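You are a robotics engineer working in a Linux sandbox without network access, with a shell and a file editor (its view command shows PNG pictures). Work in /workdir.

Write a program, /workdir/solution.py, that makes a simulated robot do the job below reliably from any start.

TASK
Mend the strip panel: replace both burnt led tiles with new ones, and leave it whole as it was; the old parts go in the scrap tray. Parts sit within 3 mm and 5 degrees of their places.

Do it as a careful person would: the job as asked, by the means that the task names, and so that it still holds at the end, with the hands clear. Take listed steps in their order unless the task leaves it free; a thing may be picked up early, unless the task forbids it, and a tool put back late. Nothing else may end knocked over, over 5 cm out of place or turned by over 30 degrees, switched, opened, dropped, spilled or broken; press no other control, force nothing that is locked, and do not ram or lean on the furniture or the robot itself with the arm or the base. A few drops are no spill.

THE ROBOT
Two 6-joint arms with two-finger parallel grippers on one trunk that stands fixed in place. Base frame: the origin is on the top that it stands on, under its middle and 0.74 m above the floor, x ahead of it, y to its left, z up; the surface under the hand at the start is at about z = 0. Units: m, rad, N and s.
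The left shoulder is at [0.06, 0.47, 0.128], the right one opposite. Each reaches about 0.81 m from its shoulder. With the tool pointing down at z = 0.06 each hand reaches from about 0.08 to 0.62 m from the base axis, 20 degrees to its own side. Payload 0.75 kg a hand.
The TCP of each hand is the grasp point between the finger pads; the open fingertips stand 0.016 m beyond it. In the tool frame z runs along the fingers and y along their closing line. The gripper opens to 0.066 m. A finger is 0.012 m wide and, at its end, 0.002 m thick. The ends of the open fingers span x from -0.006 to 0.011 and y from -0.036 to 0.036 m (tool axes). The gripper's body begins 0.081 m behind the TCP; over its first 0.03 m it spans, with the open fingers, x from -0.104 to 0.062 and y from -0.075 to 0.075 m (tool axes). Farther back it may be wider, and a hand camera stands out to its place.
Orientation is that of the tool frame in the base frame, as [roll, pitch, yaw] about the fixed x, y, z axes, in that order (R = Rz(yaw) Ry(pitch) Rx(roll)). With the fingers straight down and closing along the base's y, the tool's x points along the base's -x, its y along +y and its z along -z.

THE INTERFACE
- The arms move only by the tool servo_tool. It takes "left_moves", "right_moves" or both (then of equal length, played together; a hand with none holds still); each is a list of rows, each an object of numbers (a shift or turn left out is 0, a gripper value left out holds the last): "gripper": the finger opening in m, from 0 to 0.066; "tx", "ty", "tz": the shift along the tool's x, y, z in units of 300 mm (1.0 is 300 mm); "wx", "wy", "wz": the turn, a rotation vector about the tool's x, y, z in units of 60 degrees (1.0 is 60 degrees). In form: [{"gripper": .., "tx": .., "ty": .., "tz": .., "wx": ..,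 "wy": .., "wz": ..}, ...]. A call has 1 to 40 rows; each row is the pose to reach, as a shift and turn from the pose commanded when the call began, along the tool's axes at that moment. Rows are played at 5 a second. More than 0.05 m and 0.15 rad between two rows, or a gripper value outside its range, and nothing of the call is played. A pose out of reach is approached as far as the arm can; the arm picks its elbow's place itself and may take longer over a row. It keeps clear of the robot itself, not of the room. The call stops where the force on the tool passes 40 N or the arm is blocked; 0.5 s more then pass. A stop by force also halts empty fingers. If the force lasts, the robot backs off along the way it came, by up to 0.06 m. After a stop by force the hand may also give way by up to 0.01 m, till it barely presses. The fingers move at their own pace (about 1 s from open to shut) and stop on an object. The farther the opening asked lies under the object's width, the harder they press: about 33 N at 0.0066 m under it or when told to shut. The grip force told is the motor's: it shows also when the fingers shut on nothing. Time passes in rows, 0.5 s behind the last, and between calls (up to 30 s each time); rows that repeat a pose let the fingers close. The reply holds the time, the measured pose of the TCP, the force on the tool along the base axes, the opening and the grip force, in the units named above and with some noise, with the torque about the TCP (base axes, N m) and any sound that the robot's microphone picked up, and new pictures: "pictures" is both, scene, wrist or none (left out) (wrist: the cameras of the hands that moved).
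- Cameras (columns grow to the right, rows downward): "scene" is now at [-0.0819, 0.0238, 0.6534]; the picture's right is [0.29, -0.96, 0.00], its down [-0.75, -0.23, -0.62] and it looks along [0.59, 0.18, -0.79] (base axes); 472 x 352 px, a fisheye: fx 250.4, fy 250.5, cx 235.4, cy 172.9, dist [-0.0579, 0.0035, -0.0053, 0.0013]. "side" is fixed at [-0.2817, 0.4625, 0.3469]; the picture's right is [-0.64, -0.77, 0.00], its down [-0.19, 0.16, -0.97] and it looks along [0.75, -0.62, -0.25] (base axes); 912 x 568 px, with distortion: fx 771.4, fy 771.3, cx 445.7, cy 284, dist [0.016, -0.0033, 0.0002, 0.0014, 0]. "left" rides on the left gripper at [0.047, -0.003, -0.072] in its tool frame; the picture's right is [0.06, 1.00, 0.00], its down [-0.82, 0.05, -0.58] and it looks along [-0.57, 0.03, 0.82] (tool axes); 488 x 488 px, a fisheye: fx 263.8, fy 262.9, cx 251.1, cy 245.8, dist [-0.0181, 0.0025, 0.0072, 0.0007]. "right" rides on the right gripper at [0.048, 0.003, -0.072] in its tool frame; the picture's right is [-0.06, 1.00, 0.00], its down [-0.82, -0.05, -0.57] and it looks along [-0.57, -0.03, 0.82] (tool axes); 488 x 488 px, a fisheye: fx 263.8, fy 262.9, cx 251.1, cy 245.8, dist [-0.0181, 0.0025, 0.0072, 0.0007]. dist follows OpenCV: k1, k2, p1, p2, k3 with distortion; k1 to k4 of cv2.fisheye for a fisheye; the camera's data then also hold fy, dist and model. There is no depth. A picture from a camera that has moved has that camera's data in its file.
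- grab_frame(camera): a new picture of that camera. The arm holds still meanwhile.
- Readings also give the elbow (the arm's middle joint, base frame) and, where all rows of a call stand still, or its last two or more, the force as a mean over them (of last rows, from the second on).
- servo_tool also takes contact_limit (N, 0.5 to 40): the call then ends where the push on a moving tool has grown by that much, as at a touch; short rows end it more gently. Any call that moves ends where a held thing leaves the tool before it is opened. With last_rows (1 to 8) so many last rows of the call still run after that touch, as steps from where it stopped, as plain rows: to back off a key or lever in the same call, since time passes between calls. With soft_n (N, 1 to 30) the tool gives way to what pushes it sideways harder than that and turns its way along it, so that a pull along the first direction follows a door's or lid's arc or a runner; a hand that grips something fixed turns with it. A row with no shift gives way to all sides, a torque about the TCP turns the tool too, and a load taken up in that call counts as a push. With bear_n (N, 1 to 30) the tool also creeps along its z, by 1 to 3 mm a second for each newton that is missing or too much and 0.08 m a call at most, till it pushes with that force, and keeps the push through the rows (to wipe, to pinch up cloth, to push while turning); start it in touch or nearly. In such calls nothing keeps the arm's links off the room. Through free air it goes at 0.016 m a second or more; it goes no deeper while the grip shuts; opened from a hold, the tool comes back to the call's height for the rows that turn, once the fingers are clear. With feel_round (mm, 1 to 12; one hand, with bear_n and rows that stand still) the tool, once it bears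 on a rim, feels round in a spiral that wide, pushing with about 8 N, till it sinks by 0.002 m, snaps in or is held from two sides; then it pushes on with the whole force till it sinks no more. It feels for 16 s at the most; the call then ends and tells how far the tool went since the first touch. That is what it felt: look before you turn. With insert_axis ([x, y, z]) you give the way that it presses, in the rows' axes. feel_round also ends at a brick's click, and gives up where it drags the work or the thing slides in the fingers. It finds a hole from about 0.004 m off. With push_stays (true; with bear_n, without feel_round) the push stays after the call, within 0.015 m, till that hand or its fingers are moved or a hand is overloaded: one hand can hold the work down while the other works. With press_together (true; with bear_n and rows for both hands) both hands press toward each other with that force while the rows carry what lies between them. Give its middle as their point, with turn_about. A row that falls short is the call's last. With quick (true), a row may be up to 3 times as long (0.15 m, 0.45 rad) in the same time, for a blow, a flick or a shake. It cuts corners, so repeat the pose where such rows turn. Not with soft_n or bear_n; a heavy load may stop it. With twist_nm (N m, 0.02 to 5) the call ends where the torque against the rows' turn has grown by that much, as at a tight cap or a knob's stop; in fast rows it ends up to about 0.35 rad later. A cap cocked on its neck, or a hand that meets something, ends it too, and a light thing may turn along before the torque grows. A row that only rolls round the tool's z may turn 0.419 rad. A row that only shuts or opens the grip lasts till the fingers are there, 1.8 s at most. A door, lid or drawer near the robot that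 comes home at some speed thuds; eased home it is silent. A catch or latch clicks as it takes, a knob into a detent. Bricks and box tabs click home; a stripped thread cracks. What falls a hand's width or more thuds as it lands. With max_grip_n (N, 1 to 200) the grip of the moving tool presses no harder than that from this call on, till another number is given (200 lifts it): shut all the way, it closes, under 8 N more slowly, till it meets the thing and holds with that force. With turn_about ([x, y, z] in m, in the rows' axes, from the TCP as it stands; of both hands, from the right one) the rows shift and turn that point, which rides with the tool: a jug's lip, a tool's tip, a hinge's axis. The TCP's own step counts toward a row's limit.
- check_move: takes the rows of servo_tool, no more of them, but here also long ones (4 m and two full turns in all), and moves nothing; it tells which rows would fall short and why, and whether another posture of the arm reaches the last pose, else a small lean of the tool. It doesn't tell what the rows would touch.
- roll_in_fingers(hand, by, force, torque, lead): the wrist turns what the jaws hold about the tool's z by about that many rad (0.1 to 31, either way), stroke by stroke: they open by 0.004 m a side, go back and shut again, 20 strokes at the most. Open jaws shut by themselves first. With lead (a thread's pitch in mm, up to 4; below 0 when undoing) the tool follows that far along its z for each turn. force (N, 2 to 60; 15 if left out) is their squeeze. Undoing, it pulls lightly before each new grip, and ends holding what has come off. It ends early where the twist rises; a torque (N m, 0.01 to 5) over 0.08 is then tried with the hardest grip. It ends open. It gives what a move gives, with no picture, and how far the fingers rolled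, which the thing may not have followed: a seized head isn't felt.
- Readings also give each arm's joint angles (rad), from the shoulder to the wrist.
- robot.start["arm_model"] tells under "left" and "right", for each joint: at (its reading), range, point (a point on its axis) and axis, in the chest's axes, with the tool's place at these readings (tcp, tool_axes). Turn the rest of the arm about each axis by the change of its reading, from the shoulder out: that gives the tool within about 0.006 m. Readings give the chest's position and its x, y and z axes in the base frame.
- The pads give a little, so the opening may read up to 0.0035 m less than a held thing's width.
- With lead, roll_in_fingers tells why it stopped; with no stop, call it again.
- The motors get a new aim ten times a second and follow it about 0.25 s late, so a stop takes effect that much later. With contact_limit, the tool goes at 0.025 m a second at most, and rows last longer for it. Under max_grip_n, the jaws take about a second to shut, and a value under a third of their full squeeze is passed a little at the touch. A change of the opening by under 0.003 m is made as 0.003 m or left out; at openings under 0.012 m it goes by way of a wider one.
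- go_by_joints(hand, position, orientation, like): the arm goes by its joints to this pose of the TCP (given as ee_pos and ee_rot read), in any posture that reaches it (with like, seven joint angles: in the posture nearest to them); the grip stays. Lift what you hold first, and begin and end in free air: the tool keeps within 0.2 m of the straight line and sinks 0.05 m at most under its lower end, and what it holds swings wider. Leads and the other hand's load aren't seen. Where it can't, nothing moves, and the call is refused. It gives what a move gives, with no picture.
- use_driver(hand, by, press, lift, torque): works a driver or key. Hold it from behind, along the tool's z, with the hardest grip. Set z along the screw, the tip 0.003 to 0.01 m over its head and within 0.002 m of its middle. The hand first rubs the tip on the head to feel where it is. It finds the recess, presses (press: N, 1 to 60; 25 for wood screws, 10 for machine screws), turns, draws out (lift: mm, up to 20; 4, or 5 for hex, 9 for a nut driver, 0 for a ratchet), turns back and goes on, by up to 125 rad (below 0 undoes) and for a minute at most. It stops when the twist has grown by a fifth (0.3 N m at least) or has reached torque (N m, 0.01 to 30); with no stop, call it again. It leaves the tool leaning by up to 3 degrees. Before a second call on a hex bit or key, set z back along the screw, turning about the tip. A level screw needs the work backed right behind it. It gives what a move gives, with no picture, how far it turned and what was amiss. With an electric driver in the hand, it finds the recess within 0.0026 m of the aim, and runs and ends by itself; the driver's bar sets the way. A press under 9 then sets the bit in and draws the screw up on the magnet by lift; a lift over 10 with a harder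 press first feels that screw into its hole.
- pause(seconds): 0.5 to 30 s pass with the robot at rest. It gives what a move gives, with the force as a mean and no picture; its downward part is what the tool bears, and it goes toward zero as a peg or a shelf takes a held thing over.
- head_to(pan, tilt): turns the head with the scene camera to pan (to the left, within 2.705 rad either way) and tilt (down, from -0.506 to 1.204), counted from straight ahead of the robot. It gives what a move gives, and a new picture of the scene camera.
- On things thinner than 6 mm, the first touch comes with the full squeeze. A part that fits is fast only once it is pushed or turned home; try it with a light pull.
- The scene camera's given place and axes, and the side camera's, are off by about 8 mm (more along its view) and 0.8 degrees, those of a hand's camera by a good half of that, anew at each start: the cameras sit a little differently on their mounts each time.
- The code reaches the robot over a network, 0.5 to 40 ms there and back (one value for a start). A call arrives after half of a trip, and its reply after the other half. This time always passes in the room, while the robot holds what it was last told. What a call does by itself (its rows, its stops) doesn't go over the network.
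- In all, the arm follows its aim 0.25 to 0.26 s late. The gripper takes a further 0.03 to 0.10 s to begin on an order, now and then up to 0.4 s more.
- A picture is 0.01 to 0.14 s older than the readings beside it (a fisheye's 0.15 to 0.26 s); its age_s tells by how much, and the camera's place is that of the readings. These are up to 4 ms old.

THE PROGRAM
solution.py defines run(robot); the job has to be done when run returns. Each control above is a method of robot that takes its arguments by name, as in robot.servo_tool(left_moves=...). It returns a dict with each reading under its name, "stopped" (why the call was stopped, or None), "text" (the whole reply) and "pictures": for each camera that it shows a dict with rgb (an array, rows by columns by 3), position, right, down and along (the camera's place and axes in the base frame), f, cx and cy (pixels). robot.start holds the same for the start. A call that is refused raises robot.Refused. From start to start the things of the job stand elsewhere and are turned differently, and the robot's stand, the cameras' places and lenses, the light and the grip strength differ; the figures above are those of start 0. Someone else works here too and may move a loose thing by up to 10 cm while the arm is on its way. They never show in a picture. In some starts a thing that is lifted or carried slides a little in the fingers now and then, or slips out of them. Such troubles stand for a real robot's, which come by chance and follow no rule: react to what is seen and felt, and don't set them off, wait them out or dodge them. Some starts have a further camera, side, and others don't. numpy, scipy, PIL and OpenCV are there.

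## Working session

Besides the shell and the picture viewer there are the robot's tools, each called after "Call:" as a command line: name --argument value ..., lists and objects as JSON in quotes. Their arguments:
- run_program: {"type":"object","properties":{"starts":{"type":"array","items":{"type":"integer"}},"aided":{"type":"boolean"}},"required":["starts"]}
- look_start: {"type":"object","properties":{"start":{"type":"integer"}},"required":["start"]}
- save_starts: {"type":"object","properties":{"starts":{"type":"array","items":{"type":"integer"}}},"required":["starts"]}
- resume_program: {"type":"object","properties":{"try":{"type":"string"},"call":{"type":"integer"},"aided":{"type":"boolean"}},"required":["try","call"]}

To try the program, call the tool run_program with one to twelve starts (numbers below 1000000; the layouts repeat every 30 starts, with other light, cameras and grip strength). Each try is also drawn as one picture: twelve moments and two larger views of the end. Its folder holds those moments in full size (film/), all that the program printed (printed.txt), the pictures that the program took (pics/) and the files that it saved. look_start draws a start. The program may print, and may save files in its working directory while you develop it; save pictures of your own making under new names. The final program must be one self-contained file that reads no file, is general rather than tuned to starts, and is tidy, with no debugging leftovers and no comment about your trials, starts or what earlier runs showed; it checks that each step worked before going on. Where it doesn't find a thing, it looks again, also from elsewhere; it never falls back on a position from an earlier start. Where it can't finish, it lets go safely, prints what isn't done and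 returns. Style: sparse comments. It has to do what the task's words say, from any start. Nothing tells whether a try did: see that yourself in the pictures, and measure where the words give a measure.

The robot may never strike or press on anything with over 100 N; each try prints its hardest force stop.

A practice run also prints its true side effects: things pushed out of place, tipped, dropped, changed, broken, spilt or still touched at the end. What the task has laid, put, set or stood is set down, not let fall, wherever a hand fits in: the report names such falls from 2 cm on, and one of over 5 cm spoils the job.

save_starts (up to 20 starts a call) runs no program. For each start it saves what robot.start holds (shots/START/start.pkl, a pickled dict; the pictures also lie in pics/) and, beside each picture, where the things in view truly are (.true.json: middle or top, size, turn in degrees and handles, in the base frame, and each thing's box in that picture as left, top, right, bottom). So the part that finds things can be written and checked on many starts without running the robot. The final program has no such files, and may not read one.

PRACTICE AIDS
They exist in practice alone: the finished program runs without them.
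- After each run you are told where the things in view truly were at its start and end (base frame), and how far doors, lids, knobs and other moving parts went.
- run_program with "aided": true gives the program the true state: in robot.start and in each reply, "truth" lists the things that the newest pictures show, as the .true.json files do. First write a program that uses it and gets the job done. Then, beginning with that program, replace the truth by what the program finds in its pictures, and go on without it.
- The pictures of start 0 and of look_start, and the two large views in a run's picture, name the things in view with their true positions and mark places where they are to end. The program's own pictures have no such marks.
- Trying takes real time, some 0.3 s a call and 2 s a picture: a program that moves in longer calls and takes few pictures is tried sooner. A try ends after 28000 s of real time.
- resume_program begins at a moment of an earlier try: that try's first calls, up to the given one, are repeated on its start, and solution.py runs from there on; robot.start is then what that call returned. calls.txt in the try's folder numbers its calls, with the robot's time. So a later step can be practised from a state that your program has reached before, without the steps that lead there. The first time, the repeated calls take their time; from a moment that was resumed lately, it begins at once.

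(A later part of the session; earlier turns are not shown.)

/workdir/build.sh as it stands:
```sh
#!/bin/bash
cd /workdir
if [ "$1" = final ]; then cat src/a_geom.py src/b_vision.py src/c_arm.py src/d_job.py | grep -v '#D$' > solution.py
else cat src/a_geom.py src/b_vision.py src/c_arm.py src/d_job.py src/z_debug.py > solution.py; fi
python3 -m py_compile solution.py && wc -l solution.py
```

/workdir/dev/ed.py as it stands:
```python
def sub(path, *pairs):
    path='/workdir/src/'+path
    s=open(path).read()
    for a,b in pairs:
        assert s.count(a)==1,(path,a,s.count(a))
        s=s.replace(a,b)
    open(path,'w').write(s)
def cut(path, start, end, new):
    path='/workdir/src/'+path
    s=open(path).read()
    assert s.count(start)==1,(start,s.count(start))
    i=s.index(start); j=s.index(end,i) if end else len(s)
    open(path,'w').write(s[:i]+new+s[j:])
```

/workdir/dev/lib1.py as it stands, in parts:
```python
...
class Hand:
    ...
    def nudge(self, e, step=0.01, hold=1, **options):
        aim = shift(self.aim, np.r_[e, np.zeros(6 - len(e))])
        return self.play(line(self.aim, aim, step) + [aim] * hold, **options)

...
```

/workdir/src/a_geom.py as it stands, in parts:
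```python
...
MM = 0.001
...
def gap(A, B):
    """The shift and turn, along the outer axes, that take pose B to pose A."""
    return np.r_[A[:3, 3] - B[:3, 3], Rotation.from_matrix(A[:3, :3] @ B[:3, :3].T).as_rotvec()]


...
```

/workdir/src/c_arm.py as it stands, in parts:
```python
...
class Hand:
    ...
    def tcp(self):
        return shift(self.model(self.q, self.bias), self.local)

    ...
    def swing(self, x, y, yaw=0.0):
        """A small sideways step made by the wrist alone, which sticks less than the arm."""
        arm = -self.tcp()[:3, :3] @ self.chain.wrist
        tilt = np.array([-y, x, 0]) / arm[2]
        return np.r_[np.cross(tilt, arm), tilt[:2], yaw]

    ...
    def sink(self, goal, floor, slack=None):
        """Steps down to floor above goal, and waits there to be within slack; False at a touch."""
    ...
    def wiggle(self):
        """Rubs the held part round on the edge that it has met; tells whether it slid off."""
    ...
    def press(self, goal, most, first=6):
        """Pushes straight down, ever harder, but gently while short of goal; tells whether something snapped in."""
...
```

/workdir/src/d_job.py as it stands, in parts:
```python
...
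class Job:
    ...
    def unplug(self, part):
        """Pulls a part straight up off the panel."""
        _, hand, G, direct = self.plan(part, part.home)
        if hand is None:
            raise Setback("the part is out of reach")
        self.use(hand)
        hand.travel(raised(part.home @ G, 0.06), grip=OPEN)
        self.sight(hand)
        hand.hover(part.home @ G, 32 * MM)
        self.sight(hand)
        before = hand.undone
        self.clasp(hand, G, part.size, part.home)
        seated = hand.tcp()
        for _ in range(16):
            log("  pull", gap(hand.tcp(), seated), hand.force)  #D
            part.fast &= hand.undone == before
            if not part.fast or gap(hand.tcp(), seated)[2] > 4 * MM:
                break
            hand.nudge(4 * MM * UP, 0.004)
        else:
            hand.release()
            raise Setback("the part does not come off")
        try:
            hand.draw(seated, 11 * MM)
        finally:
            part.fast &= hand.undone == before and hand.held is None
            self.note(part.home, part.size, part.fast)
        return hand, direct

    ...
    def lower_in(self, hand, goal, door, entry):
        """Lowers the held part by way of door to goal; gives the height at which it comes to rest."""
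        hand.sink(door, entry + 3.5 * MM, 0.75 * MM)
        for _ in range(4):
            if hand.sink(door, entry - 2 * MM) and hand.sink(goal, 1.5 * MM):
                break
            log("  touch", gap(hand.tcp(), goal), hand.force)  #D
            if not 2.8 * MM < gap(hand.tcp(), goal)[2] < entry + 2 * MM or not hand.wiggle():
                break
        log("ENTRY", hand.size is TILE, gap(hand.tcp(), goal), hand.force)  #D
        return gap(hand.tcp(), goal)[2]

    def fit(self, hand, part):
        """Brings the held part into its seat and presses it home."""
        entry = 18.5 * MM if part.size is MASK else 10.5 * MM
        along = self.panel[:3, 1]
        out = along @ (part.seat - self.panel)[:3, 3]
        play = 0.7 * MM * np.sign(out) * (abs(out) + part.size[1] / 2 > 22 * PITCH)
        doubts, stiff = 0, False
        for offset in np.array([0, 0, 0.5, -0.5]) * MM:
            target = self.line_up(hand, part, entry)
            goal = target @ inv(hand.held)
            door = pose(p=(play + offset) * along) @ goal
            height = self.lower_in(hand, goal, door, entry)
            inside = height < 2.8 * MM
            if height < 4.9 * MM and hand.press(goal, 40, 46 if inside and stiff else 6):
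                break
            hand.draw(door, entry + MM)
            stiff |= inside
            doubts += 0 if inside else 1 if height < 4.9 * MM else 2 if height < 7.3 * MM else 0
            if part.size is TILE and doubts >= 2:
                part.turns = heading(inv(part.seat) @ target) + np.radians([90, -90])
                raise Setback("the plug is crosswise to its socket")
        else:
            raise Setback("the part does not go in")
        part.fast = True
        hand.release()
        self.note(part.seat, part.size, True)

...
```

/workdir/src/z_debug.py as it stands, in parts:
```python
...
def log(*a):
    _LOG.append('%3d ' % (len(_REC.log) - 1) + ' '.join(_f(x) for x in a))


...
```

```bash
cd /workdir && cat src/a_geom.py src/b_vision.py src/z_debug.py
```

```text
"""Mends the strip panel: mask off, burnt tile into the scrap tray, new tile in, mask on."""
import contextlib
import itertools

import cv2
import numpy as np
from scipy.ndimage import distance_transform_edt, map_coordinates
from scipy.optimize import least_squares
from scipy.signal import correlate2d
from scipy.spatial import cKDTree
from scipy.spatial.transform import Rotation

MM = 0.001
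UP = np.array([0.0, 0.0, 1.0])

# A part's frame lies in the middle of its LED plane, x across the panel and y along it.
PITCH = 4.8 * MM
SLOTS = 6
PANEL_Z = 54 * MM
LOOSE_Z = 18 * MM
HOLES_Z = -1.4 * MM
TILE = np.array([38, 38]) * MM
MASK = np.array([45, 115]) * MM
PLUG = np.array([19, 26]) * MM
TRAY = np.array([110, 130]) * MM
PANEL = np.array([95, 283]) * MM
TRAY_RIM, TRAY_FLOOR = 26 * MM, 4 * MM

OPEN = 66 * MM
CARRY_Z = 0.105
STIFFNESS = np.array([250, 270, 170, 70, 70, 40])


class Setback(Exception):
    """A step went wrong and may be tried again."""


class Lost(Setback):
    """A part cannot be found anywhere."""


def pose(R=None, p=(0, 0, 0)):
    T = np.eye(4)
    if R is not None:
        T[:3, :3] = R
    T[:3, 3] = p
    return T


def turn(v):
    return Rotation.from_rotvec(v).as_matrix()


def inv(T):
    return pose(T[:3, :3].T, -T[:3, :3].T @ T[:3, 3])


def apply(T, P):
    return np.asarray(P) @ T[:3, :3].T + T[:3, 3]


def gap(A, B):
    """The shift and turn, along the outer axes, that take pose B to pose A."""
    return np.r_[A[:3, 3] - B[:3, 3], Rotation.from_matrix(A[:3, :3] @ B[:3, :3].T).as_rotvec()]


def shift(T, e):
    return pose(turn(e[3:]) @ T[:3, :3], T[:3, 3] + e[:3])


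def raised(T, h):
    return pose(T[:3, :3], T[:3, 3] + h * UP)


def level(x, y, z, yaw=0.0):
    return pose(turn(yaw * UP), (x, y, z))


def down(x, y, z, yaw, lean=0.0):
    return pose(turn(yaw * UP) @ np.diag([1.0, -1, -1]) @ turn([0, lean, 0]), (x, y, z))


def heading(T):
    return np.arctan2(T[1, 0], T[0, 0])


def wrap(angle, period=2 * np.pi):
    return (angle + period / 2) % period - period / 2


def apart(A, B):
    return np.linalg.norm(A[:2, 3] - B[:2, 3])


class View:
    """A fisheye picture with its camera's pose T."""

    def __init__(self, pic):
        self.rgb = np.asarray(pic["rgb"])
        u, _, vt = np.linalg.svd(np.c_[pic["right"], pic["down"], pic["along"]])
        self.T = pose(u @ vt, pic["position"])
        self.f = np.array([pic["f"], pic.get("fy", pic["f"])])
        self.c = np.array([pic["cx"], pic["cy"]])
        self.k = np.asarray(pic.get("dist", np.zeros(4)), float)

    def project(self, P):
        r = np.maximum(np.hypot(P[..., 0], P[..., 1]), 1e-9)
        t = np.minimum(np.arctan2(r, P[..., 2]), 1.5)
        return P[..., :2] * (t * np.polyval(np.r_[self.k[3::-1], 1], t * t) / r)[..., None] * self.f + self.c

    def pixels(self, T, P):
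        return self.project(apply(inv(self.T) @ T, P))

    def flat(self, T, half, res):
        """The picture laid on the plane z = 0 of frame T, round its origin."""
        x, y = np.meshgrid(np.arange(-half[0], half[0], res), np.arange(-half[1], half[1], res))
        px = self.pixels(T, np.dstack([x, y, 0 * x])).astype(np.float32)
        return cv2.remap(self.rgb, px[..., 0], px[..., 1], cv2.INTER_CUBIC).astype(np.float32)

    def behind(self, T, P, screens, margin):
        """Which points P of frame T lie behind one of the rectangles (pose, size)."""
        hidden = np.zeros(len(P), bool)
        for S, size in screens:
            eye, Q = apply(inv(S), self.T[:3, 3]), apply(inv(S) @ T, P)
            hit = eye + (Q - eye) * (eye[2] / (eye[2] - Q[:, 2]))[:, None]
            hidden |= (abs(hit[:, :2]) < size / 2 + margin).all(1)
        return hidden

    def plain(self, T, P):
        """Which points P of frame T are well inside the picture and seen from above."""
        ray = apply(inv(T), self.T[:3, 3]) - P
        inside = np.linalg.norm(self.pixels(T, P) - self.c, axis=1) < 0.47 * len(self.rgb)
        return inside & (ray[:, 2] > 0.75 * np.linalg.norm(ray, axis=1))


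def find_dots(view, T, half, screens, res=0.6 * MM):
    grey = view.flat(T, half, res).min(2)
    wide = cv2.GaussianBlur(grey, (0, 0), 2.2 * MM / res)
    d = cv2.GaussianBlur(grey, (0, 0), 0.8 * MM / res) - wide
    top = (d >= cv2.dilate(d, np.ones((7, 7), np.uint8))) & (d > 0.05 * (wide + 25))
    top[[0, -1]] = top[:, [0, -1]] = False
    y, x = np.nonzero(top)
    dx, dy = (d[y, x + 1] - d[y, x - 1]) / 2, (d[y + 1, x] - d[y - 1, x]) / 2
    xx, yy = d[y, x + 1] + d[y, x - 1] - 2 * d[y, x], d[y + 1, x] + d[y - 1, x] - 2 * d[y, x]
    xy = (d[y + 1, x + 1] + d[y - 1, x - 1] - d[y + 1, x - 1] - d[y - 1, x + 1]) / 4
    det = xx * yy - xy * xy
    rounded = det > 0.14 * (xx + yy) ** 2
    det = np.where(rounded, det, 1)
    x, y = x - np.clip((yy * dx - xy * dy) / det, -1, 1), y - np.clip((xx * dy - xy * dx) / det, -1, 1)
    P = np.c_[x * res - half[0], y * res - half[1], 0 * x][rounded]
    return P[~view.behind(T, P, screens, 2 * MM)]


def lattices(P, least=12):
    """Groups dots into square lattices, largest first: (whole-number places, indices into P)."""
    if len(P) < least:
        return []
    tree = cKDTree(P)
    dist, near = tree.query(P, 5)
    used, found = np.zeros(len(P), bool), []
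    for s in np.argsort(dist[:, 4] / dist[:, 1]):
        if used[s] or not 0.7 * PITCH < dist[s, 1] < 1.3 * PITCH or dist[s, 4] > 1.3 * dist[s, 1]:
            continue
        v = P[near[s, 1:]] - P[s]
        v = v[np.argsort((np.arctan2(v[:, 1], v[:, 0]) + np.pi / 4) % (2 * np.pi))]
        if np.linalg.norm(v[:2] + v[2:], axis=1).max() > 0.2 * PITCH:
            continue
        cells, mine, todo = {(0, 0): s}, {s}, [((0, 0), (v[:2] - v[2:]) / 2)]
        while todo:
            (i, j), basis = todo.pop(0)
            for axis, sign in ((0, 1), (0, -1), (1, 1), (1, -1)):
                key = (i + sign * (axis == 0), j + sign * (axis == 1))
                if key in cells:
                    continue
                miss, n = tree.query(P[cells[i, j]] + sign * basis[axis])
                if miss < 0.2 * PITCH and n not in mine and not used[n]:
                    new = basis.copy()
                    new[axis] = 0.7 * basis[axis] + 0.3 * sign * (P[n] - P[cells[i, j]])
                    cells[key] = n
                    mine.add(n)
                    todo.append((key, new))
        cells = {(i, j): n for (i, j), n in cells.items()
                 if any({(i + a, j), (i, j + b), (i + a, j + b)} <= cells.keys() for a in (1, -1) for b in (1, -1))}
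        if len(cells) >= least:
            ids = np.array(list(cells.values()))
            used[ids] = True
            found.append((np.array(list(cells)), ids))
    return sorted(found, key=lambda f: -len(f[1]))


def sites(ij, shape):
    return np.c_[(ij - (np.array(shape) - 1) / 2) * PITCH, np.zeros(len(ij))]


def fit_pose(view, T, P, px, prior, trust):
    """The pose near T that puts points P at pixels px; trust is the weight of the prior's tilt."""
    def misses(e):
        X = shift(T, e)
        return np.r_[(view.pixels(X, P) - px).ravel(), trust * (X - prior)[:2, 2]]

    return shift(T, least_squares(misses, np.zeros(6), x_scale=[MM] * 3 + [0.02] * 3, loss="soft_l1", f_scale=0.3).x)


def find_grids(view, prior, pattern, reach, screens=(), trust=0):
    """Finds a pattern of dots within reach rows of the pose prior: yields its pose and the dots seen."""
    shape = np.array(pattern.shape) + 2 * reach
    half = (shape / 2 + 0.5) * PITCH
    P = find_dots(view, prior, half, screens)
    for ij, ids in sorted(lattices(P[:, :2]), key=lambda found: abs(len(found[1]) - pattern.size))[:3]:
        a, b = (ij - ij.mean(0)) @ [1, 1j], (P[ids] - P[ids].mean(0)) @ [1, 1j, 0]
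        T = prior @ level(*P[ids].mean(0), np.angle(np.vdot(a, b)))
        Q = sites(ij - ij.mean(0), (1, 1))
        T = fit_pose(view, T, Q, view.pixels(prior, P[ids]), prior, trust)
        corner = sites(np.zeros((1, 2)), shape)[0]
        middle = apply(inv(T), prior[:3, 3])
        middle = Q[0] - corner + np.round((middle - Q[0] + corner) / PITCH) * PITCH
        T = T @ level(middle[0], middle[1], 0)

        dots = find_dots(view, T, half, screens)
        ij = np.round((dots - corner)[:, :2] / PITCH).astype(int)
        on = (np.linalg.norm(dots - sites(ij, shape), axis=1) < 0.15 * PITCH) & ((ij >= 0) & (ij < shape)).all(1)
        dots, ij = dots[on], ij[on]
        found = np.zeros(shape, bool)
        found[tuple(ij.T)] = True
        every = sites(np.argwhere(np.ones(shape)), shape)
        plain = (view.plain(T, every) & ~view.behind(T, every, screens, 3.5 * MM)).reshape(shape)
        score = correlate2d(np.where(found, 0.5 + 0.5 * plain, -0.8 * plain), pattern, "valid")
        away = abs(np.indices(score.shape) - reach)
        score -= (3 * (away > 0) + 0.1 * away).sum(0)
        first = np.array(np.unravel_index(score.argmax(), score.shape))
        seen = found[first[0]:, first[1]:][:8, :pattern.shape[1]] & pattern
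        if seen.sum() >= 24:
            where = np.zeros((*shape, 3))
            where[tuple(ij.T)] = dots
            ij = np.argwhere(seen)
            px = view.pixels(T, where[tuple((ij + first).T)])
            T = T @ level(*(first - reach) * PITCH, 0)
            yield fit_pose(view, T, sites(ij, pattern.shape), px, prior, trust), seen


def find_mount(views, told):
    """Where a hand's camera truly sits, from the outline of the open fingers."""
    view = views[0]
    grey = cv2.GaussianBlur(np.max([v.rgb.max(2) for v in views], 0).astype(np.float32), (0, 0), 0.7)
    corners = np.array([[17.8, 53.3, -30], [8.1, 34.9, 16], [8.1, 33, 16], [-1.8, 33, 16], [-20.5, 37.8, -40]]) * MM
    edges = ((0, np.linspace(0.05, 0.9, 12)), (2, np.linspace(0.2, 0.8, 6)), (3, np.linspace(0.08, 0.98, 12)))
    P = np.array([corners[k] + t * (corners[k + 1] - corners[k]) for k, ts in edges for t in ts])
    D = np.array([corners[k + 1] - corners[k] for k, ts in edges for _ in ts])
    side = np.repeat([1, -1], len(P))
    P, D = np.r_[P, P * [1, -1, 1]], np.r_[D, D * [1, -1, 1]]

    def at(px):
        return map_coordinates(grey, [px[..., 1], px[..., 0]], order=1, mode="nearest")

    def outline(e):
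        X = inv(shift(told, e))
        px = view.project(apply(X, P))
        t = view.project(apply(X, P + 0.01 * D)) - px
        return px, np.c_[-t[:, 1], t[:, 0]] * (side / np.linalg.norm(t, axis=1))[:, None]

    def misses(e):
        return np.r_[((outline(e)[0] - edge) * normal).sum(1)[ok], e / np.repeat([0.01, 0.003], 3)]

    normal = outline(np.zeros(6))[1]
    moves = np.stack(np.meshgrid(*[np.arange(-16, 17, 2) * MM] * 3), -1).reshape(-1, 3)
    px = view.project(apply(inv(told), P)[None] - (moves @ told[:3, :3])[:, None])
    score = np.clip(np.log((at(px + 5 * normal) + 15) / (at(px - 5 * normal) + 15)), 0, 0.7).mean(1)
    e = np.r_[moves[score.argmax()], 0, 0, 0]
    for reach in (8, 3, 3):
        px, normal = outline(e)
        steps = np.arange(-reach, reach + 0.1, 0.25)
        scan = px[:, None] + steps[None, :, None] * normal[:, None]
        rise = at(scan + normal[:, None]) - at(scan - normal[:, None])
        edge, ok = px + steps[rise.argmax(1), None] * normal, rise.max(1) > 8
        e = least_squares(misses, e, loss="cauchy", f_scale=0.6, x_scale=[MM] * 3 + [0.01] * 3).x
    return shift(told, e)


def scorch(view, T):
    """How much of the tile at T shows red, in LEDs' worth."""
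    rgb = view.flat(T, TILE / 2 - MM, MM) + 4
    return (rgb[..., 0] > 1.7 * rgb[..., 1] + 4).sum() / 10


class TopView:
    """A picture laid on a level plane and sorted by colour against the table's."""

    def __init__(self, view, frame, half, res):
        self.frame, self.half, self.res = frame, np.array(half), res
        rgb = cv2.GaussianBlur(view.flat(frame, half, res), (0, 0), 1) + 4
        green = rgb[..., 1]
        table = np.median(rgb[green >= 0.6 * np.percentile(green[green >= min(12, green.max())], 75)], 0)
        shade = np.log(rgb / table)
        self.dark = shade[..., 2] < -0.55
        self.red = rgb[..., 0] > 1.7 * green + 4
        self.black = (shade[..., 2] < -1.2) & ~self.red
        self.thing = self.dark | (shade[..., 0] - shade[..., 2] > max(0.5 * np.log(table[2] / table[0]), 0.1))

    def cells(self, P):
        return (apply(inv(self.frame), P)[..., :2] + self.half) / self.res

    def sample(self, image, P):
        c = self.cells(P)
        return map_coordinates(image, [c[..., 1], c[..., 0]], order=1, mode="nearest")

    def patch(self, T, size):
        corners = self.cells(apply(T, np.array([[1, 1, 0], [1, -1, 0], [-1, -1, 0], [-1, 1, 0]]) * np.r_[size / 2, 0]))
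        return cv2.fillConvexPoly(np.zeros(self.dark.shape, np.uint8), np.round(corners).astype(np.int32), 1) > 0

    def boxes(self, yes, unsure, size, span, most=1, around=10 * MM):
        """The best places of a rectangle that is filled by yes and has none of it around: (score, pose)."""
        evidence = np.where(unsure, 0, np.where(yes, 1, -1)).astype(np.float32)
        n = int((np.hypot(*size) / 2 + around) / self.res) + 1
        u, v = np.meshgrid(*[np.arange(-n, n + 1) * self.res] * 2)
        best, turned = np.full(evidence.shape, -9.0), np.zeros(evidence.shape)
        for yaw in np.arange(-span, span, 1.5 * self.res / max(size)):
            c, s = np.cos(yaw), np.sin(yaw)
            out = np.maximum(abs(u * c + v * s) - size[0] / 2, abs(v * c - u * s) - size[1] / 2)
            inside = np.clip(0.5 - out / self.res, 0, 1)
            ring = np.clip(0.5 - (out - around) / self.res, 0, 1) - inside
            kernel = inside / inside.sum() - ring / ring.sum()
            score = cv2.filter2D(evidence, -1, kernel, borderType=cv2.BORDER_CONSTANT)
            turned[score > best] = yaw
            best = np.maximum(best, score)
        found = []
        for _ in range(most):
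            y, x = np.unravel_index(best.argmax(), best.shape)
            T = self.frame @ level(x * self.res - self.half[0], y * self.res - self.half[1], 0, turned[y, x])
            found.append((best[y, x] / 2, T))
            best[self.patch(T, size + 25 * MM)] = -9
        return found


class Survey(TopView):
    """The work area as the head sees it."""

    def __init__(self, view, panel=None):
        super().__init__(view, level(0.3, 0, 12 * MM), (0.33, 0.56), 2.5 * MM)
        nothing = np.zeros_like(self.red)
        score, self.tray = self.boxes(self.red, nothing, TRAY + [12 * MM, 0], np.pi / 2)[0]
        if score < 0.4:
            self.tray = None
        if panel is None:
            score, panel = self.boxes(self.dark & ~self.red, self.thing & ~self.dark, PANEL, np.pi / 2)[0]
            panel = raised(panel, PANEL_Z - panel[2, 3]) if score > 0.55 else None
        self.panel = panel
        known = nothing if panel is None else self.patch(panel, PANEL + [8 * MM, 0])
        if self.tray is not None:
            known = known | self.patch(self.tray, TRAY + [24 * MM, 12 * MM])
        disc = cv2.getStructuringElement(cv2.MORPH_ELLIPSE, (31, 31))
        tall = cv2.morphologyEx((self.thing & ~known).astype(np.uint8), cv2.MORPH_CLOSE, np.ones((5, 5)))
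        tall = cv2.morphologyEx(tall, cv2.MORPH_OPEN, disc) > 0
        self.headroom = (distance_transform_edt(~tall) - distance_transform_edt(tall)) * self.res
        self.unsure = known | tall
        self.busy = cv2.morphologyEx(self.thing.astype(np.uint8), cv2.MORPH_OPEN, np.ones((3, 3))) > 0

    def loose(self, size):
        """Places where a part of this size may lie on the table."""
        span = np.pi / 4 if size[0] == size[1] else np.pi / 2
        found = self.boxes(self.thing, self.unsure, size + 5 * MM, span, 6)
        return [(score, raised(T, LOOSE_Z - T[2, 3])) for score, T in found if score > 0.45]

    def room(self, without=None):
        """The distance from each place to the nearest thing."""
        return distance_transform_edt(~self.busy if without is None else ~self.busy | self.patch(*without)) * self.res



def _f(x):
    if isinstance(x, np.ndarray) and x.shape == (6,) and x.dtype.kind == 'f' and abs(x[:3]).max() < 0.2 and np.any(x != np.round(x, 1)):
        return '[%.1f %.1f %.1f|%.1f %.1f %.1f]' % (*(x[:3] * 1e3), *np.degrees(x[3:]))
    if isinstance(x, np.ndarray):
        return str(np.round(x, 3).tolist()).replace(',', '')
    return '%.3f' % x if isinstance(x, float) else str(x)


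_LOG = []
_REC = None


def log(*a):
    _LOG.append('%3d ' % (len(_REC.log) - 1) + ' '.join(_f(x) for x in a))


def notes(hand, reply):
    t = [l for l in reply['text'].split('\n') if not l.startswith(('left_', 'right_', 'chest', 'head', 'time_s', 'right joints', 'left joints', 'stops so far'))]
    if t:
        log('   >>', ' / '.join(t))


_INJ = []


def _inject(f, n, k):
    import sys
    if n == 'servo_tool' and _INJ:
        fr, names, hand, job = sys._getframe(), [], None, None
        while fr:
            names.append(fr.f_code.co_name); o = fr.f_locals.get('self')
            if hand is None and isinstance(o, Hand): hand = o
            if isinstance(o, Job): job = o
            fr = fr.f_back
        step, where, frac = _INJ[0]
        if hand.held is not None and job.todo and job.todo[0][0].startswith(step) and all(w in names for w in where.split() if w[0] != "-") and not any(w[1:] in names for w in where.split() if w[0] == '-'):
            _INJ.pop(0); key = hand.side + '_moves'; rows = k[key]; i = int(frac * (len(rows) - 1))
            more = rows[i:i + 3] + [rows[-1]] * 3
            rows = rows[:i] + [dict(r, gripper=float(hand.size[0] + 0.008)) for r in more[:2]] + [dict(more[1], gripper=0.0)] * 3
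            d = f(**{key: rows[:40]}); d['stopped'] = 'it slipped'
            log('INJECT', step, where, frac, np.array(d[hand.side + '_ee_pos']))
            return d
    return f(**k)


class Rec:
    def __init__(s, r):
        s._r = r; s.start = r.start; s.Refused = r.Refused; s.old = []
        if r.start['time_s'] > 0:
            import pickle
            name, n = open('/workdir/tmp/resume.txt').read().split()
            s.old = pickle.load(open('/workdir/runs/%s/log.pkl' % name, 'rb'))[:int(n) + 1]
            s.start = s.old[0][2]
        s.log = [('start', {}, s.start)]

    def __getattr__(s, n):
        f = getattr(s._r, n)

        def g(**k):
            assert len(s.log) < 1100, 'too long'
            if len(s.log) < len(s.old):
                s.log.append(s.old[len(s.log)]); assert s.log[-1][0] == n, (len(s.log), n); return s.log[-1][2]
            import time; t = time.time(); d = _inject(f, n, k); d['real'] = time.time() - t; s.log.append((n, k, d)); return d
        return g


def _tag(start):
    import glob, pickle
    f = lambda s: np.r_[s['left_ee_pos'], s['right_ee_pos'], s['pictures']['left']['position'], s['pictures']['scene']['position']]
    for p in glob.glob('/workdir/shots/???/start.pkl'):
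        if abs(f(start) - f(pickle.load(open(p, 'rb')))).max() < 0.0004:
            return p.split('/')[3]
    return ''


_run = run


def run(robot):
    global _REC
    import pickle, traceback, time
    _REC = Rec(robot)
    import os, json
    tag = _tag(robot.start)
    if os.path.exists('/workdir/tmp/inject.json'):
        _INJ.extend(json.load(open('/workdir/tmp/inject.json')).get(tag, []))
    print(tag, _INJ)
    t = time.time()
    try:
        _run(_REC)
    except Exception:
        _LOG.append(traceback.format_exc()); print('CRASH', traceback.format_exc()[-300:])
    finally:
        open('log.txt', 'w').write('\n'.join(_LOG) + '\n')
        pickle.dump(_REC.log, open('log.pkl', 'wb'))
        print('DONE' if _LOG[-1].endswith('DONE') else 'UNFINISHED', [l.replace('SETBACK ', '')[:60] for l in _LOG if 'SETBACK' in l][:12], 'real %.0f s' % (time.time() - t))
```

```bash
cd /workdir && sed -n 335,400p runs/026_start411093/log.txt | cut -c1-150; echo ....; sed -n 345,386p runs/026_start698745/log.txt | cut -c1-150
```

```text
407 STEP fit a new tile 5
409 loose [0.725 0.392 0.075] [0.624 0.457 0.537] [0.581 0.197 -0.035] [0.565 0.368 0.47] [0.545 0.368 0.522] [0.541 0.197 0.035]
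409 plan 3.595 1.290 left left
409 plan 1.907 0.000 left left
409 plan 1.520 0.000 right right
409 plan 1.907 0.000 left left
409 plan 1.907 0.000 left left
409 plan 1.726 0.000 right left
409 plan 1.520 0.000 right right
412 spy tile 41 0.000 [-0.4 21.3 0.3|-0.7 -1.4 -0.5]
412 spy plug 0.352 [-80.0 -24.0 0.0|0.0 0.0 2.6]
412 plan 3.595 1.290 left left
416 spy tile 64 0.000 [5.6 -0.9 -0.1|0.5 -0.2 1.4]
416 plan 4.952 2.569 left left
419 spy tile 64 0.000 [-0.3 -0.1 -0.1|0.1 0.1 0.0]
420   dn [0.7 -0.8 21.6|-0.3 -0.2 0.3] [0.8 -1.3 2.3]
421   dn [-0.3 1.0 16.0|0.4 0.3 0.3] [-1.2 1.0 1.1]
422   dn [1.0 -0.9 12.7|0.0 0.0 0.2] [0.8 -1.3 1.5]
423   dn [-0.0 -0.0 7.7|-0.0 0.1 0.3] [0.7 -0.3 0.8]
424   dn [0.2 -0.3 5.0|-0.1 0.1 0.4] [1.7 -0.4 1.3]
425   dn [-0.0 0.0 3.4|-0.1 0.1 0.3] [-0.6 -0.7 1.8]
426   dn [-0.1 0.1 1.0|0.0 0.2 0.4] [0.2 -0.5 1.8]
428 seize 0.036
433 gauge 56 [-0.2 -4.5 -0.2|-0.3 0.2 0.1] 57787886
433 sight left [-0.3 0.5 0.1|-0.0 0.1 0.0] [0 0 0 48 0 0]
437 sight left [-0.0 -0.2 -0.1|-0.1 -0.1 0.0] [0 0 43 56 0 29]
437   dn [2.9 -4.1 30.2|-0.5 -0.3 0.2] [0.78 -0.63 1.31]
438   dn [0.9 -1.5 23.0|-0.1 0.0 0.2] [0.5 -2.8 1.4]
439   dn [0.0 -0.5 20.2|-0.0 -0.1 0.1] [0.9 -1.4 1.4]
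440   dn [0.0 -0.6 18.5|-0.0 -0.1 0.0] [0.9 -0.7 1.1]
441   dn [-0.2 -0.6 17.3|-0.0 -0.1 0.0] [0.3 -0.4 1.8]
442   dn [-0.5 -0.2 15.8|-0.0 -0.1 0.0] [0.8 -0.8 1.5]
443   dn [-0.4 -0.4 13.9|-0.0 -0.1 0.0] [1.1 -0.4 2.1]
443   dn [-0.4 -0.4 13.9|-0.0 -0.1 0.0] [1.1 -0.4 2.1]
444   dn [-0.3 -0.3 12.1|-0.1 -0.1 0.1] [-0.5 -0.9 1.2]
445   dn [-0.3 -0.6 11.3|-0.1 -0.2 0.1] [0.0 -0.7 1.5]
446   dn [-0.2 -0.3 9.9|0.1 -0.3 0.0] [-0.8 1.8 3.9]
447   dn [-0.2 -0.3 9.8|0.2 -0.2 0.0] [-0.7 0.7 6.1]
448   dn [-0.2 -0.4 9.8|0.2 -0.2 0.0] [-0.5 0.9 7.8]
448   touch [-0.2 -0.4 9.8|0.2 -0.2 0.0] [-0.5 0.9 7.8]
449   wiggle -0.474 [0.2 -0.3 4.3]
450   wiggle -4.585 [0.1 -2.0 -0.2]
450   dn [-1.1 -4.2 5.3|-0.1 -0.5 -0.0] [0.1 -2.0 -0.2]
450   dn [-1.1 -4.2 5.3|-0.1 -0.5 -0.0] [0.1 -2.0 -0.2]
451   dn [-1.2 -4.2 5.3|-0.1 -0.5 -0.1] [3.1 -8.0 1.2]
452   dn [-1.5 -4.3 5.1|0.1 -1.0 -0.2] [2.9 -9.2 1.0]
453   dn [-1.5 -4.2 5.3|0.2 -1.0 -0.3] [3.3 -9.4 2.5]
454   dn [-1.5 -4.2 5.4|0.3 -1.3 -0.3] [1.7 -8.8 2.5]
455   dn [-1.7 -4.3 5.4|0.6 -1.7 -0.3] [3.6 -13.7 7.1]
455   touch [-1.7 -4.3 5.4|0.6 -1.7 -0.3] [3.6 -13.7 7.1]
456    >> heard: pop
456   wiggle 0.423 [4.3 -14.4 6.0]
457   wiggle 0.194 [4.7 -14.5 5.9]
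457 ENTRY True [-2.0 -3.5 5.6|1.2 -2.4 -0.5] [4.7 -14.5 5.9]
457   up [-2.0 -3.5 5.6|1.2 -2.4 -0.5] [4.7 -14.5 5.9]
458   up [-2.0 -3.4 5.6|1.2 -2.3 -0.5] [5.0 -14.0 3.3]
459   up [-2.2 -3.5 5.6|1.3 -2.6 -0.4] [3.3 -15.7 -0.9]
460   up [-2.5 -3.4 5.9|1.8 -3.2 -0.1] [6.9 -24.2 0.2]
461   up [-3.1 -3.7 6.4|2.0 -3.6 -0.3] [6.8 -26.1 -0.8]
462   up [-3.4 -3.5 7.2|2.2 -4.0 -0.4] [5.5 -24.8 -1.1]
463   up [-4.2 -2.9 13.6|2.5 -4.8 -0.2] [1.9 -21.0 2.6]
464 SETBACK fit the plug is crosswise to its socket
464 spot 3.448 [0.23 0.13 0.018] 44.588
467 gauge 61 [-3.2 -3.2 0.1|-0.6 0.5 0.7] 88888876
468   dn [-0.4 -1.1 14.7|-0.4 -0.3 -0.0] [-0.1 -1.5 1.6]
469   dn [-0.9 -0.2 10.0|-0.0 -0.1 -0.0] [1.3 -0.2 1.2]
....
405   dn [-0.0 -1.0 10.4|0.3 0.2 -0.1] [0.4 -1.1 1.4]
406   dn [-0.1 0.3 5.8|0.4 0.1 0.2] [0.0 0.8 1.1]
407   dn [-0.1 0.8 3.4|0.7 0.3 0.2] [-1.1 0.2 0.6]
408   dn [-0.3 1.0 1.1|0.9 0.4 0.2] [-1.2 1.9 1.1]
410 seize 0.037
414 gauge 53 [0.1 -0.4 -0.2|-0.4 0.1 0.1] 06788888
414 sight left [-0.5 0.6 -0.1|-0.2 0.2 0.0] [0 0 0 59 0 16]
418 sight left [0.0 -0.1 0.3|-0.0 0.2 -0.0] [0 1 64 56 0 28]
418   dn [3.3 -3.7 30.9|-0.7 -0.4 0.2] [0.2 -0.44 1.57]
419   dn [1.2 -0.8 25.4|-0.1 -0.1 0.2] [0.4 0.3 1.4]
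420   dn [-0.0 -0.9 20.4|0.1 0.1 0.2] [0.2 -1.3 1.2]
421   dn [-0.5 -1.1 18.3|0.2 0.4 0.2] [-0.2 -0.6 1.4]
422   dn [-1.0 -0.7 16.2|0.2 0.4 0.4] [-0.1 -0.9 1.2]
423   dn [-0.8 1.3 13.3|0.9 0.5 0.1] [-0.9 1.1 0.4]
424   dn [0.7 -0.1 13.2|0.6 0.1 0.1] [-0.3 0.0 1.2]
424   dn [0.7 -0.1 13.2|0.6 0.1 0.1] [-0.3 0.0 1.2]
425   dn [0.9 -0.2 12.4|0.5 -0.1 0.1] [0.4 -0.4 0.9]
426   dn [-0.1 -0.1 9.7|0.8 0.2 0.1] [-1.3 1.3 0.5]
427   dn [0.5 -0.9 9.5|0.6 0.2 -0.0] [1.0 -1.3 1.5]
428   dn [0.7 -1.2 9.1|0.6 0.1 0.1] [0.7 0.3 5.4]
429   dn [0.6 -1.1 9.0|0.5 0.1 0.1] [1.3 -0.4 7.2]
429   touch [0.6 -1.1 9.0|0.5 0.1 0.1] [1.3 -0.4 7.2]
430   wiggle -2.877 [-0.1 -0.2 5.3]
430   dn [-4.2 -1.1 6.1|0.8 0.8 -0.2] [-0.1 -0.2 5.3]
430   dn [-4.2 -1.1 6.1|0.8 0.8 -0.2] [-0.1 -0.2 5.3]
431   dn [-4.1 -1.1 6.1|0.9 0.5 -0.2] [-3.3 1.7 9.7]
431   touch [-4.1 -1.1 6.1|0.9 0.5 -0.2] [-3.3 1.7 9.7]
432   wiggle -1.517 [-1.2 -0.4 0.5]
432   dn [-0.2 0.0 4.6|0.8 -0.4 -0.6] [-1.2 -0.4 0.5]
432   dn [-0.2 0.0 4.6|0.8 -0.4 -0.6] [-1.2 -0.4 0.5]
433   dn [-0.5 0.0 4.3|0.9 -0.3 -0.5] [0.5 -1.7 2.9]
434   dn [-0.3 -0.5 3.5|0.6 -0.3 0.1] [0.6 -2.4 1.4]
435   dn [-0.2 -0.4 2.2|0.7 -0.4 0.2] [0.0 -0.8 0.3]
436   dn [-0.2 -0.4 1.5|0.7 -0.4 0.2] [0.0 -0.7 4.1]
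437   dn [-0.2 -0.7 1.3|0.5 -0.4 0.2] [-0.8 0.3 6.8]
437   touch [-0.2 -0.7 1.3|0.5 -0.4 0.2] [-0.8 0.3 6.8]
437 ENTRY True [-0.2 -0.7 1.3|0.5 -0.4 0.2] [-0.8 0.3 6.8]
438   press 6 1.208 [-1.8 1.1 11.7]
439   press 10 1.119 [-1.0 0.8 15.4]
440   press 14 1.008 [0.0 0.4 18.7]
441    >> heard: snap
441   press 18 0.118 [1.3 -1.9 25.1]
```

```bash
cd /workdir && python3 - <<'E'
import glob,re
for d in sorted(glob.glob('runs/0[12][0-9]_start*')):
    n=int(d[5:8])
    if n not in (19,23,25,26): continue
    try: L=open(d+'/log.txt').read().split('\n')
    except: continue
    for i,l in enumerate(L):
        m=re.match(r'\s*(\d+)\s+wiggle (\S+)',l)
        if m and float(m.group(2))<-1.3:
            j=i
            while 'touch' not in L[j]: j-=1
            k=i
            while 'ENTRY' not in L[k]: k+=1
            pan=[x for x in L if 'panel' in x][0].split()[-1]
            print(d[5:], pan, L[j].split('touch')[1].split('|')[0], '->', L[i+1].split('|')[0][-18:], '=>', L[k].split('ENTRY')[1].split('|')[0])
E
```

```text
019_start100 1.106  [0.3 -0.2 4.3 ->  dn [-0.3 -0.1 1.1 =>  True [-0.3 -0.1 1.1
019_start100 1.106  [-0.0 -0.6 14.5 ->  dn [-0.2 -0.9 9.7 =>  False [-0.2 -0.4 1.6
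019_start107 0.347  [0.4 0.0 10.0 ->   dn [2.9 -3.4 6.6 =>  True [0.8 -4.6 1.4
019_start107 0.347  [2.9 -4.0 5.9 ->   dn [0.6 -3.8 2.9 =>  True [0.8 -4.6 1.4
019_start107 0.347  [0.6 -1.2 20.4 -> dn [-0.1 -0.9 17.7 =>  False [0.5 -0.4 2.5
019_start109 -0.412  [0.2 -0.0 4.0 ->    dn [0.7 1.3 1.9 =>  True [0.5 0.3 1.0
019_start109 -0.412  [0.5 -0.8 8.5 ->   dn [-0.1 0.1 4.7 =>  True [0.3 -0.1 1.0
019_start109 -0.412  [0.3 -0.5 4.2 ->   dn [0.3 -0.1 1.0 =>  True [0.3 -0.1 1.0
019_start111 0.347  [0.3 0.8 4.1 ->    dn [0.3 1.3 0.8 =>  True [0.3 0.6 0.8
019_start115 -1.171  [0.6 1.0 3.8 ->   dn [-0.4 1.3 1.9 =>  True [-0.1 0.4 0.9
019_start116 -0.412  [0.5 0.6 4.8 ->    dn [0.1 1.0 1.3 =>  True [0.1 0.3 1.3
019_start116 -0.412  [0.0 -0.9 8.9 ->    dn [0.9 0.5 6.0 =>  True [-0.6 -0.5 5.8
019_start116 -0.412  [0.4 -0.2 4.4 ->   dn [0.7 -0.0 1.1 =>  True [0.7 -0.0 1.1
019_start119 0.347  [0.2 -0.1 4.3 ->   dn [-0.3 0.6 1.4 =>  True [-0.3 -0.1 1.4
019_start119 0.347  [0.0 -0.7 4.6 ->  dn [-0.1 -0.3 1.1 =>  True [-0.1 -0.3 1.1
019_start91 0.347  [0.6 -0.6 3.9 ->   dn [-0.2 1.2 0.4 =>  True [-0.2 0.5 0.4
019_start98 0.347  [0.5 -0.7 8.6 ->   dn [-0.6 0.6 4.0 =>  True [0.4 -0.0 1.0
019_start99 -0.412  [0.5 -0.7 8.6 ->    dn [1.2 0.7 6.4 =>  True [1.7 -0.6 6.0
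019_start99 -0.412  [0.4 -0.9 8.5 ->   dn [1.1 -0.4 5.0 =>  True [-0.0 0.2 1.2
019_start99 -0.412  [-0.0 0.1 4.2 ->   dn [-0.0 0.2 1.2 =>  True [-0.0 0.2 1.2
023_start134 -0.412  [0.5 0.0 4.5 ->   dn [-0.7 0.7 1.7 =>  True [-0.7 0.0 1.4
023_start134 -0.412  [0.3 -0.1 4.6 ->    dn [0.4 0.4 1.3 =>  True [0.4 0.4 1.3
023_start136 -0.412  [0.2 0.1 3.9 ->   dn [-0.0 0.9 1.4 =>  True [-0.0 0.2 1.4
023_start138 -0.412  [0.6 -0.7 8.5 ->   dn [0.4 -0.5 6.1 =>  True [-0.7 -0.8 5.9
023_start138 -0.412  [0.1 -0.2 4.2 ->    dn [0.0 0.0 1.4 =>  True [0.0 0.0 1.4
023_start140 0.347  [0.9 -0.0 8.2 ->    dn [0.1 0.8 4.5 =>  True [0.3 0.1 1.3
023_start142 0.347  [0.6 0.8 4.4 ->    dn [0.1 1.2 0.9 =>  True [0.1 0.5 0.9
023_start3143 -0.412  [0.6 -0.0 4.0 ->   dn [-0.3 1.0 2.3 =>  True [-0.4 0.2 1.4
023_start41244 0.347  [0.4 -0.3 4.2 ->   dn [-0.3 0.3 1.2 =>  True [-0.2 -0.4 1.2
023_start501147 0.347  [0.6 0.0 3.7 ->   dn [-0.3 0.9 1.5 =>  True [-0.0 0.1 1.0
023_start501147 0.347  [0.5 -0.7 4.3 ->   dn [0.1 -0.2 1.4 =>  True [0.1 -0.2 1.4
023_start65537 0.347  [0.3 0.1 4.0 ->    dn [0.3 0.2 1.5 =>  True [0.3 0.2 1.5
023_start771232 0.347  [0.4 -0.1 3.9 ->   dn [-0.2 0.9 1.2 =>  True [-0.2 0.2 1.2
023_start771232 0.347  [0.3 -0.4 8.5 ->   dn [-0.4 0.6 5.8 =>  True [0.6 0.1 0.9
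023_start771232 0.347  [0.1 -0.2 4.2 ->    dn [0.6 0.1 0.9 =>  True [0.6 0.1 0.9
023_start900148 0.347  [0.6 0.2 4.5 ->    dn [0.2 0.2 1.6 =>  True [0.3 0.1 1.5
025_start113279 -0.412  [-0.1 -0.2 4.3 ->   dn [-0.4 0.4 1.3 =>  True [-0.4 0.4 1.3
025_start129266 1.106  [-0.2 -0.1 4.0 ->    dn [0.2 0.1 1.0 =>  True [0.2 0.1 1.0
025_start19037 -1.171  [0.5 -0.3 3.3 ->    dn [0.2 0.6 1.6 =>  True [0.2 -0.2 1.1
025_start19037 -1.171  [0.1 0.1 4.0 ->   dn [-0.2 0.1 0.9 =>  True [-0.2 0.1 0.9
025_start238 -0.412  [0.6 -0.4 4.4 ->   dn [0.4 -0.0 1.1 =>  True [0.4 -0.0 1.1
025_start610592 -0.412  [0.2 0.5 3.4 ->   dn [-0.2 1.3 0.7 =>  True [-0.2 0.6 0.7
025_start610592 -0.412  [0.4 -0.9 8.7 ->   dn [-0.7 0.2 6.0 =>  True [4.2 -0.7 6.0
025_start610592 -0.412  [0.4 -0.5 8.5 ->    dn [1.0 0.0 5.2 =>  True [0.3 -0.2 1.0
025_start610592 -0.412  [0.4 0.0 4.0 ->   dn [0.3 -0.2 1.0 =>  True [0.3 -0.2 1.0
025_start704364 1.106  [0.2 -0.3 4.4 ->   dn [-0.3 0.1 1.5 =>  True [-0.2 -0.2 1.6
025_start7843 -0.412  [0.3 -0.5 8.8 ->   dn [2.7 -0.3 5.9 =>  True [-1.5 -0.4 5.9
025_start7843 -0.412  [0.5 -0.7 8.6 ->    dn [0.9 0.2 4.4 =>  True [-0.1 -0.1 1.3
025_start824652 -0.412  [0.6 0.3 16.2 ->    dn [0.1 1.6 8.9 =>  False [0.3 1.0 3.3
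025_start946390 -0.412  [0.5 0.2 3.5 ->    dn [0.1 1.2 1.4 =>  True [0.1 0.5 1.4
025_start947319 0.347  [0.5 -0.5 4.2 ->   dn [0.1 -0.1 1.1 =>  True [0.1 -0.1 1.1
026_start160366 -1.171  [0.8 -0.4 3.9 ->   dn [-0.1 0.6 2.3 =>  True [-0.1 -0.1 1.0
026_start160366 -1.171  [0.1 -0.5 4.3 ->  dn [-0.1 -0.8 1.0 =>  True [-0.1 -0.8 1.0
026_start213648 -0.412  [1.0 -1.3 12.2 ->   dn [1.6 -0.3 8.0 =>  True [0.3 -0.2 4.0
026_start213648 -0.412  [1.6 -0.3 7.9 ->    dn [0.1 0.2 5.9 =>  True [0.3 -0.2 4.0
026_start262241 0.347  [-0.1 1.5 9.3 ->   dn [-0.7 0.3 6.1 =>  True [4.5 0.5 6.0
026_start411093 -0.412  [0.8 -0.2 4.3 ->   dn [-0.4 1.0 1.8 =>  True [-0.4 0.3 1.5
026_start411093 -0.412  [-0.2 -0.4 9.8 ->  dn [-1.1 -4.2 5.3 =>  True [-2.0 -3.5 5.6
026_start494 -0.412  [0.4 0.4 4.3 ->   dn [-0.2 0.8 2.4 =>  True [-0.5 0.0 1.3
026_start624037 -0.412  [0.6 0.2 4.7 ->   dn [-0.0 0.3 1.1 =>  True [-0.0 -0.4 1.1
026_start624037 -0.412  [0.1 -0.6 8.3 ->  dn [-1.5 -0.3 5.9 =>  True [1.1 -0.5 6.0
026_start624037 -0.412  [0.4 -0.4 4.2 ->    dn [0.7 0.2 1.1 =>  True [0.7 0.2 1.1
026_start698745 0.347  [0.9 0.1 2.8 ->    dn [1.0 0.5 1.3 =>  False [1.0 -0.2 1.3
026_start698745 0.347  [0.6 -1.1 9.0 ->  dn [-4.2 -1.1 6.1 =>  True [-0.2 -0.7 1.3
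026_start698745 0.347  [-4.1 -1.1 6.1 ->   dn [-0.2 0.0 4.6 =>  True [-0.2 -0.7 1.3
026_start720 0.347  [1.0 0.2 4.3 ->    dn [0.3 0.7 2.4 =>  True [0.3 0.3 1.2
026_start720 0.347  [0.2 0.4 10.2 ->   dn [-0.4 0.1 8.4 =>  True [2.6 0.2 7.8
026_start73221 -0.412  [0.6 -0.3 4.2 ->   dn [0.3 -0.2 1.2 =>  True [0.3 -0.2 1.2
026_start781 -0.412  [-0.2 0.2 4.0 ->    dn [0.1 1.0 1.1 =>  True [0.1 0.3 1.1
```

```bash
cd /workdir && cp -r src src_v5 && python3 - <<'E'
import sys; sys.path.insert(0,'dev')
from ed import sub
sub('d_job.py',
('''        hand.sink(door, entry + 3.5 * MM, 0.75 * MM)
        for _ in range(4):
''','''        along = self.panel[:3, 1]
        hand.sink(door, entry + 3.5 * MM, 0.75 * MM)
        for _ in range(4):
'''),
('''or not hand.wiggle():
                break
''','''or not hand.wiggle():
                break
            slid = along * (along @ gap(hand.tcp(), goal)[:3])
            if np.linalg.norm(slid) > 2.5 * MM:  # The neighbours hold it in its true place.
                log("  ADOPT", slid * 1e3)  #D
                hand.local[:3] -= slid
                hand.nudge(hand.swing(*slid[:2]))
'''),
('''            height = self.lower_in(hand, goal, door, entry)
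            inside = height < 2.8 * MM
            if height < 4.9 * MM and hand.press(goal, 40, 46 if inside and stiff else 6):
                break
''','''            before = hand.undone
            height = self.lower_in(hand, goal, door, entry)
            inside = height < 2.8 * MM
            if inside and hand.undone < before:
                break
            if height < 4.9 * MM and hand.press(goal, 40, 46 if inside and stiff else 6):
                break
'''))
E
./build.sh && python3 dev/lint.py; ls tmp/inject*
```

```text
1341 solution.py
unused local notes {'hand'}
unused def __getattr__
undefined set()
tmp/inject_old.json
```

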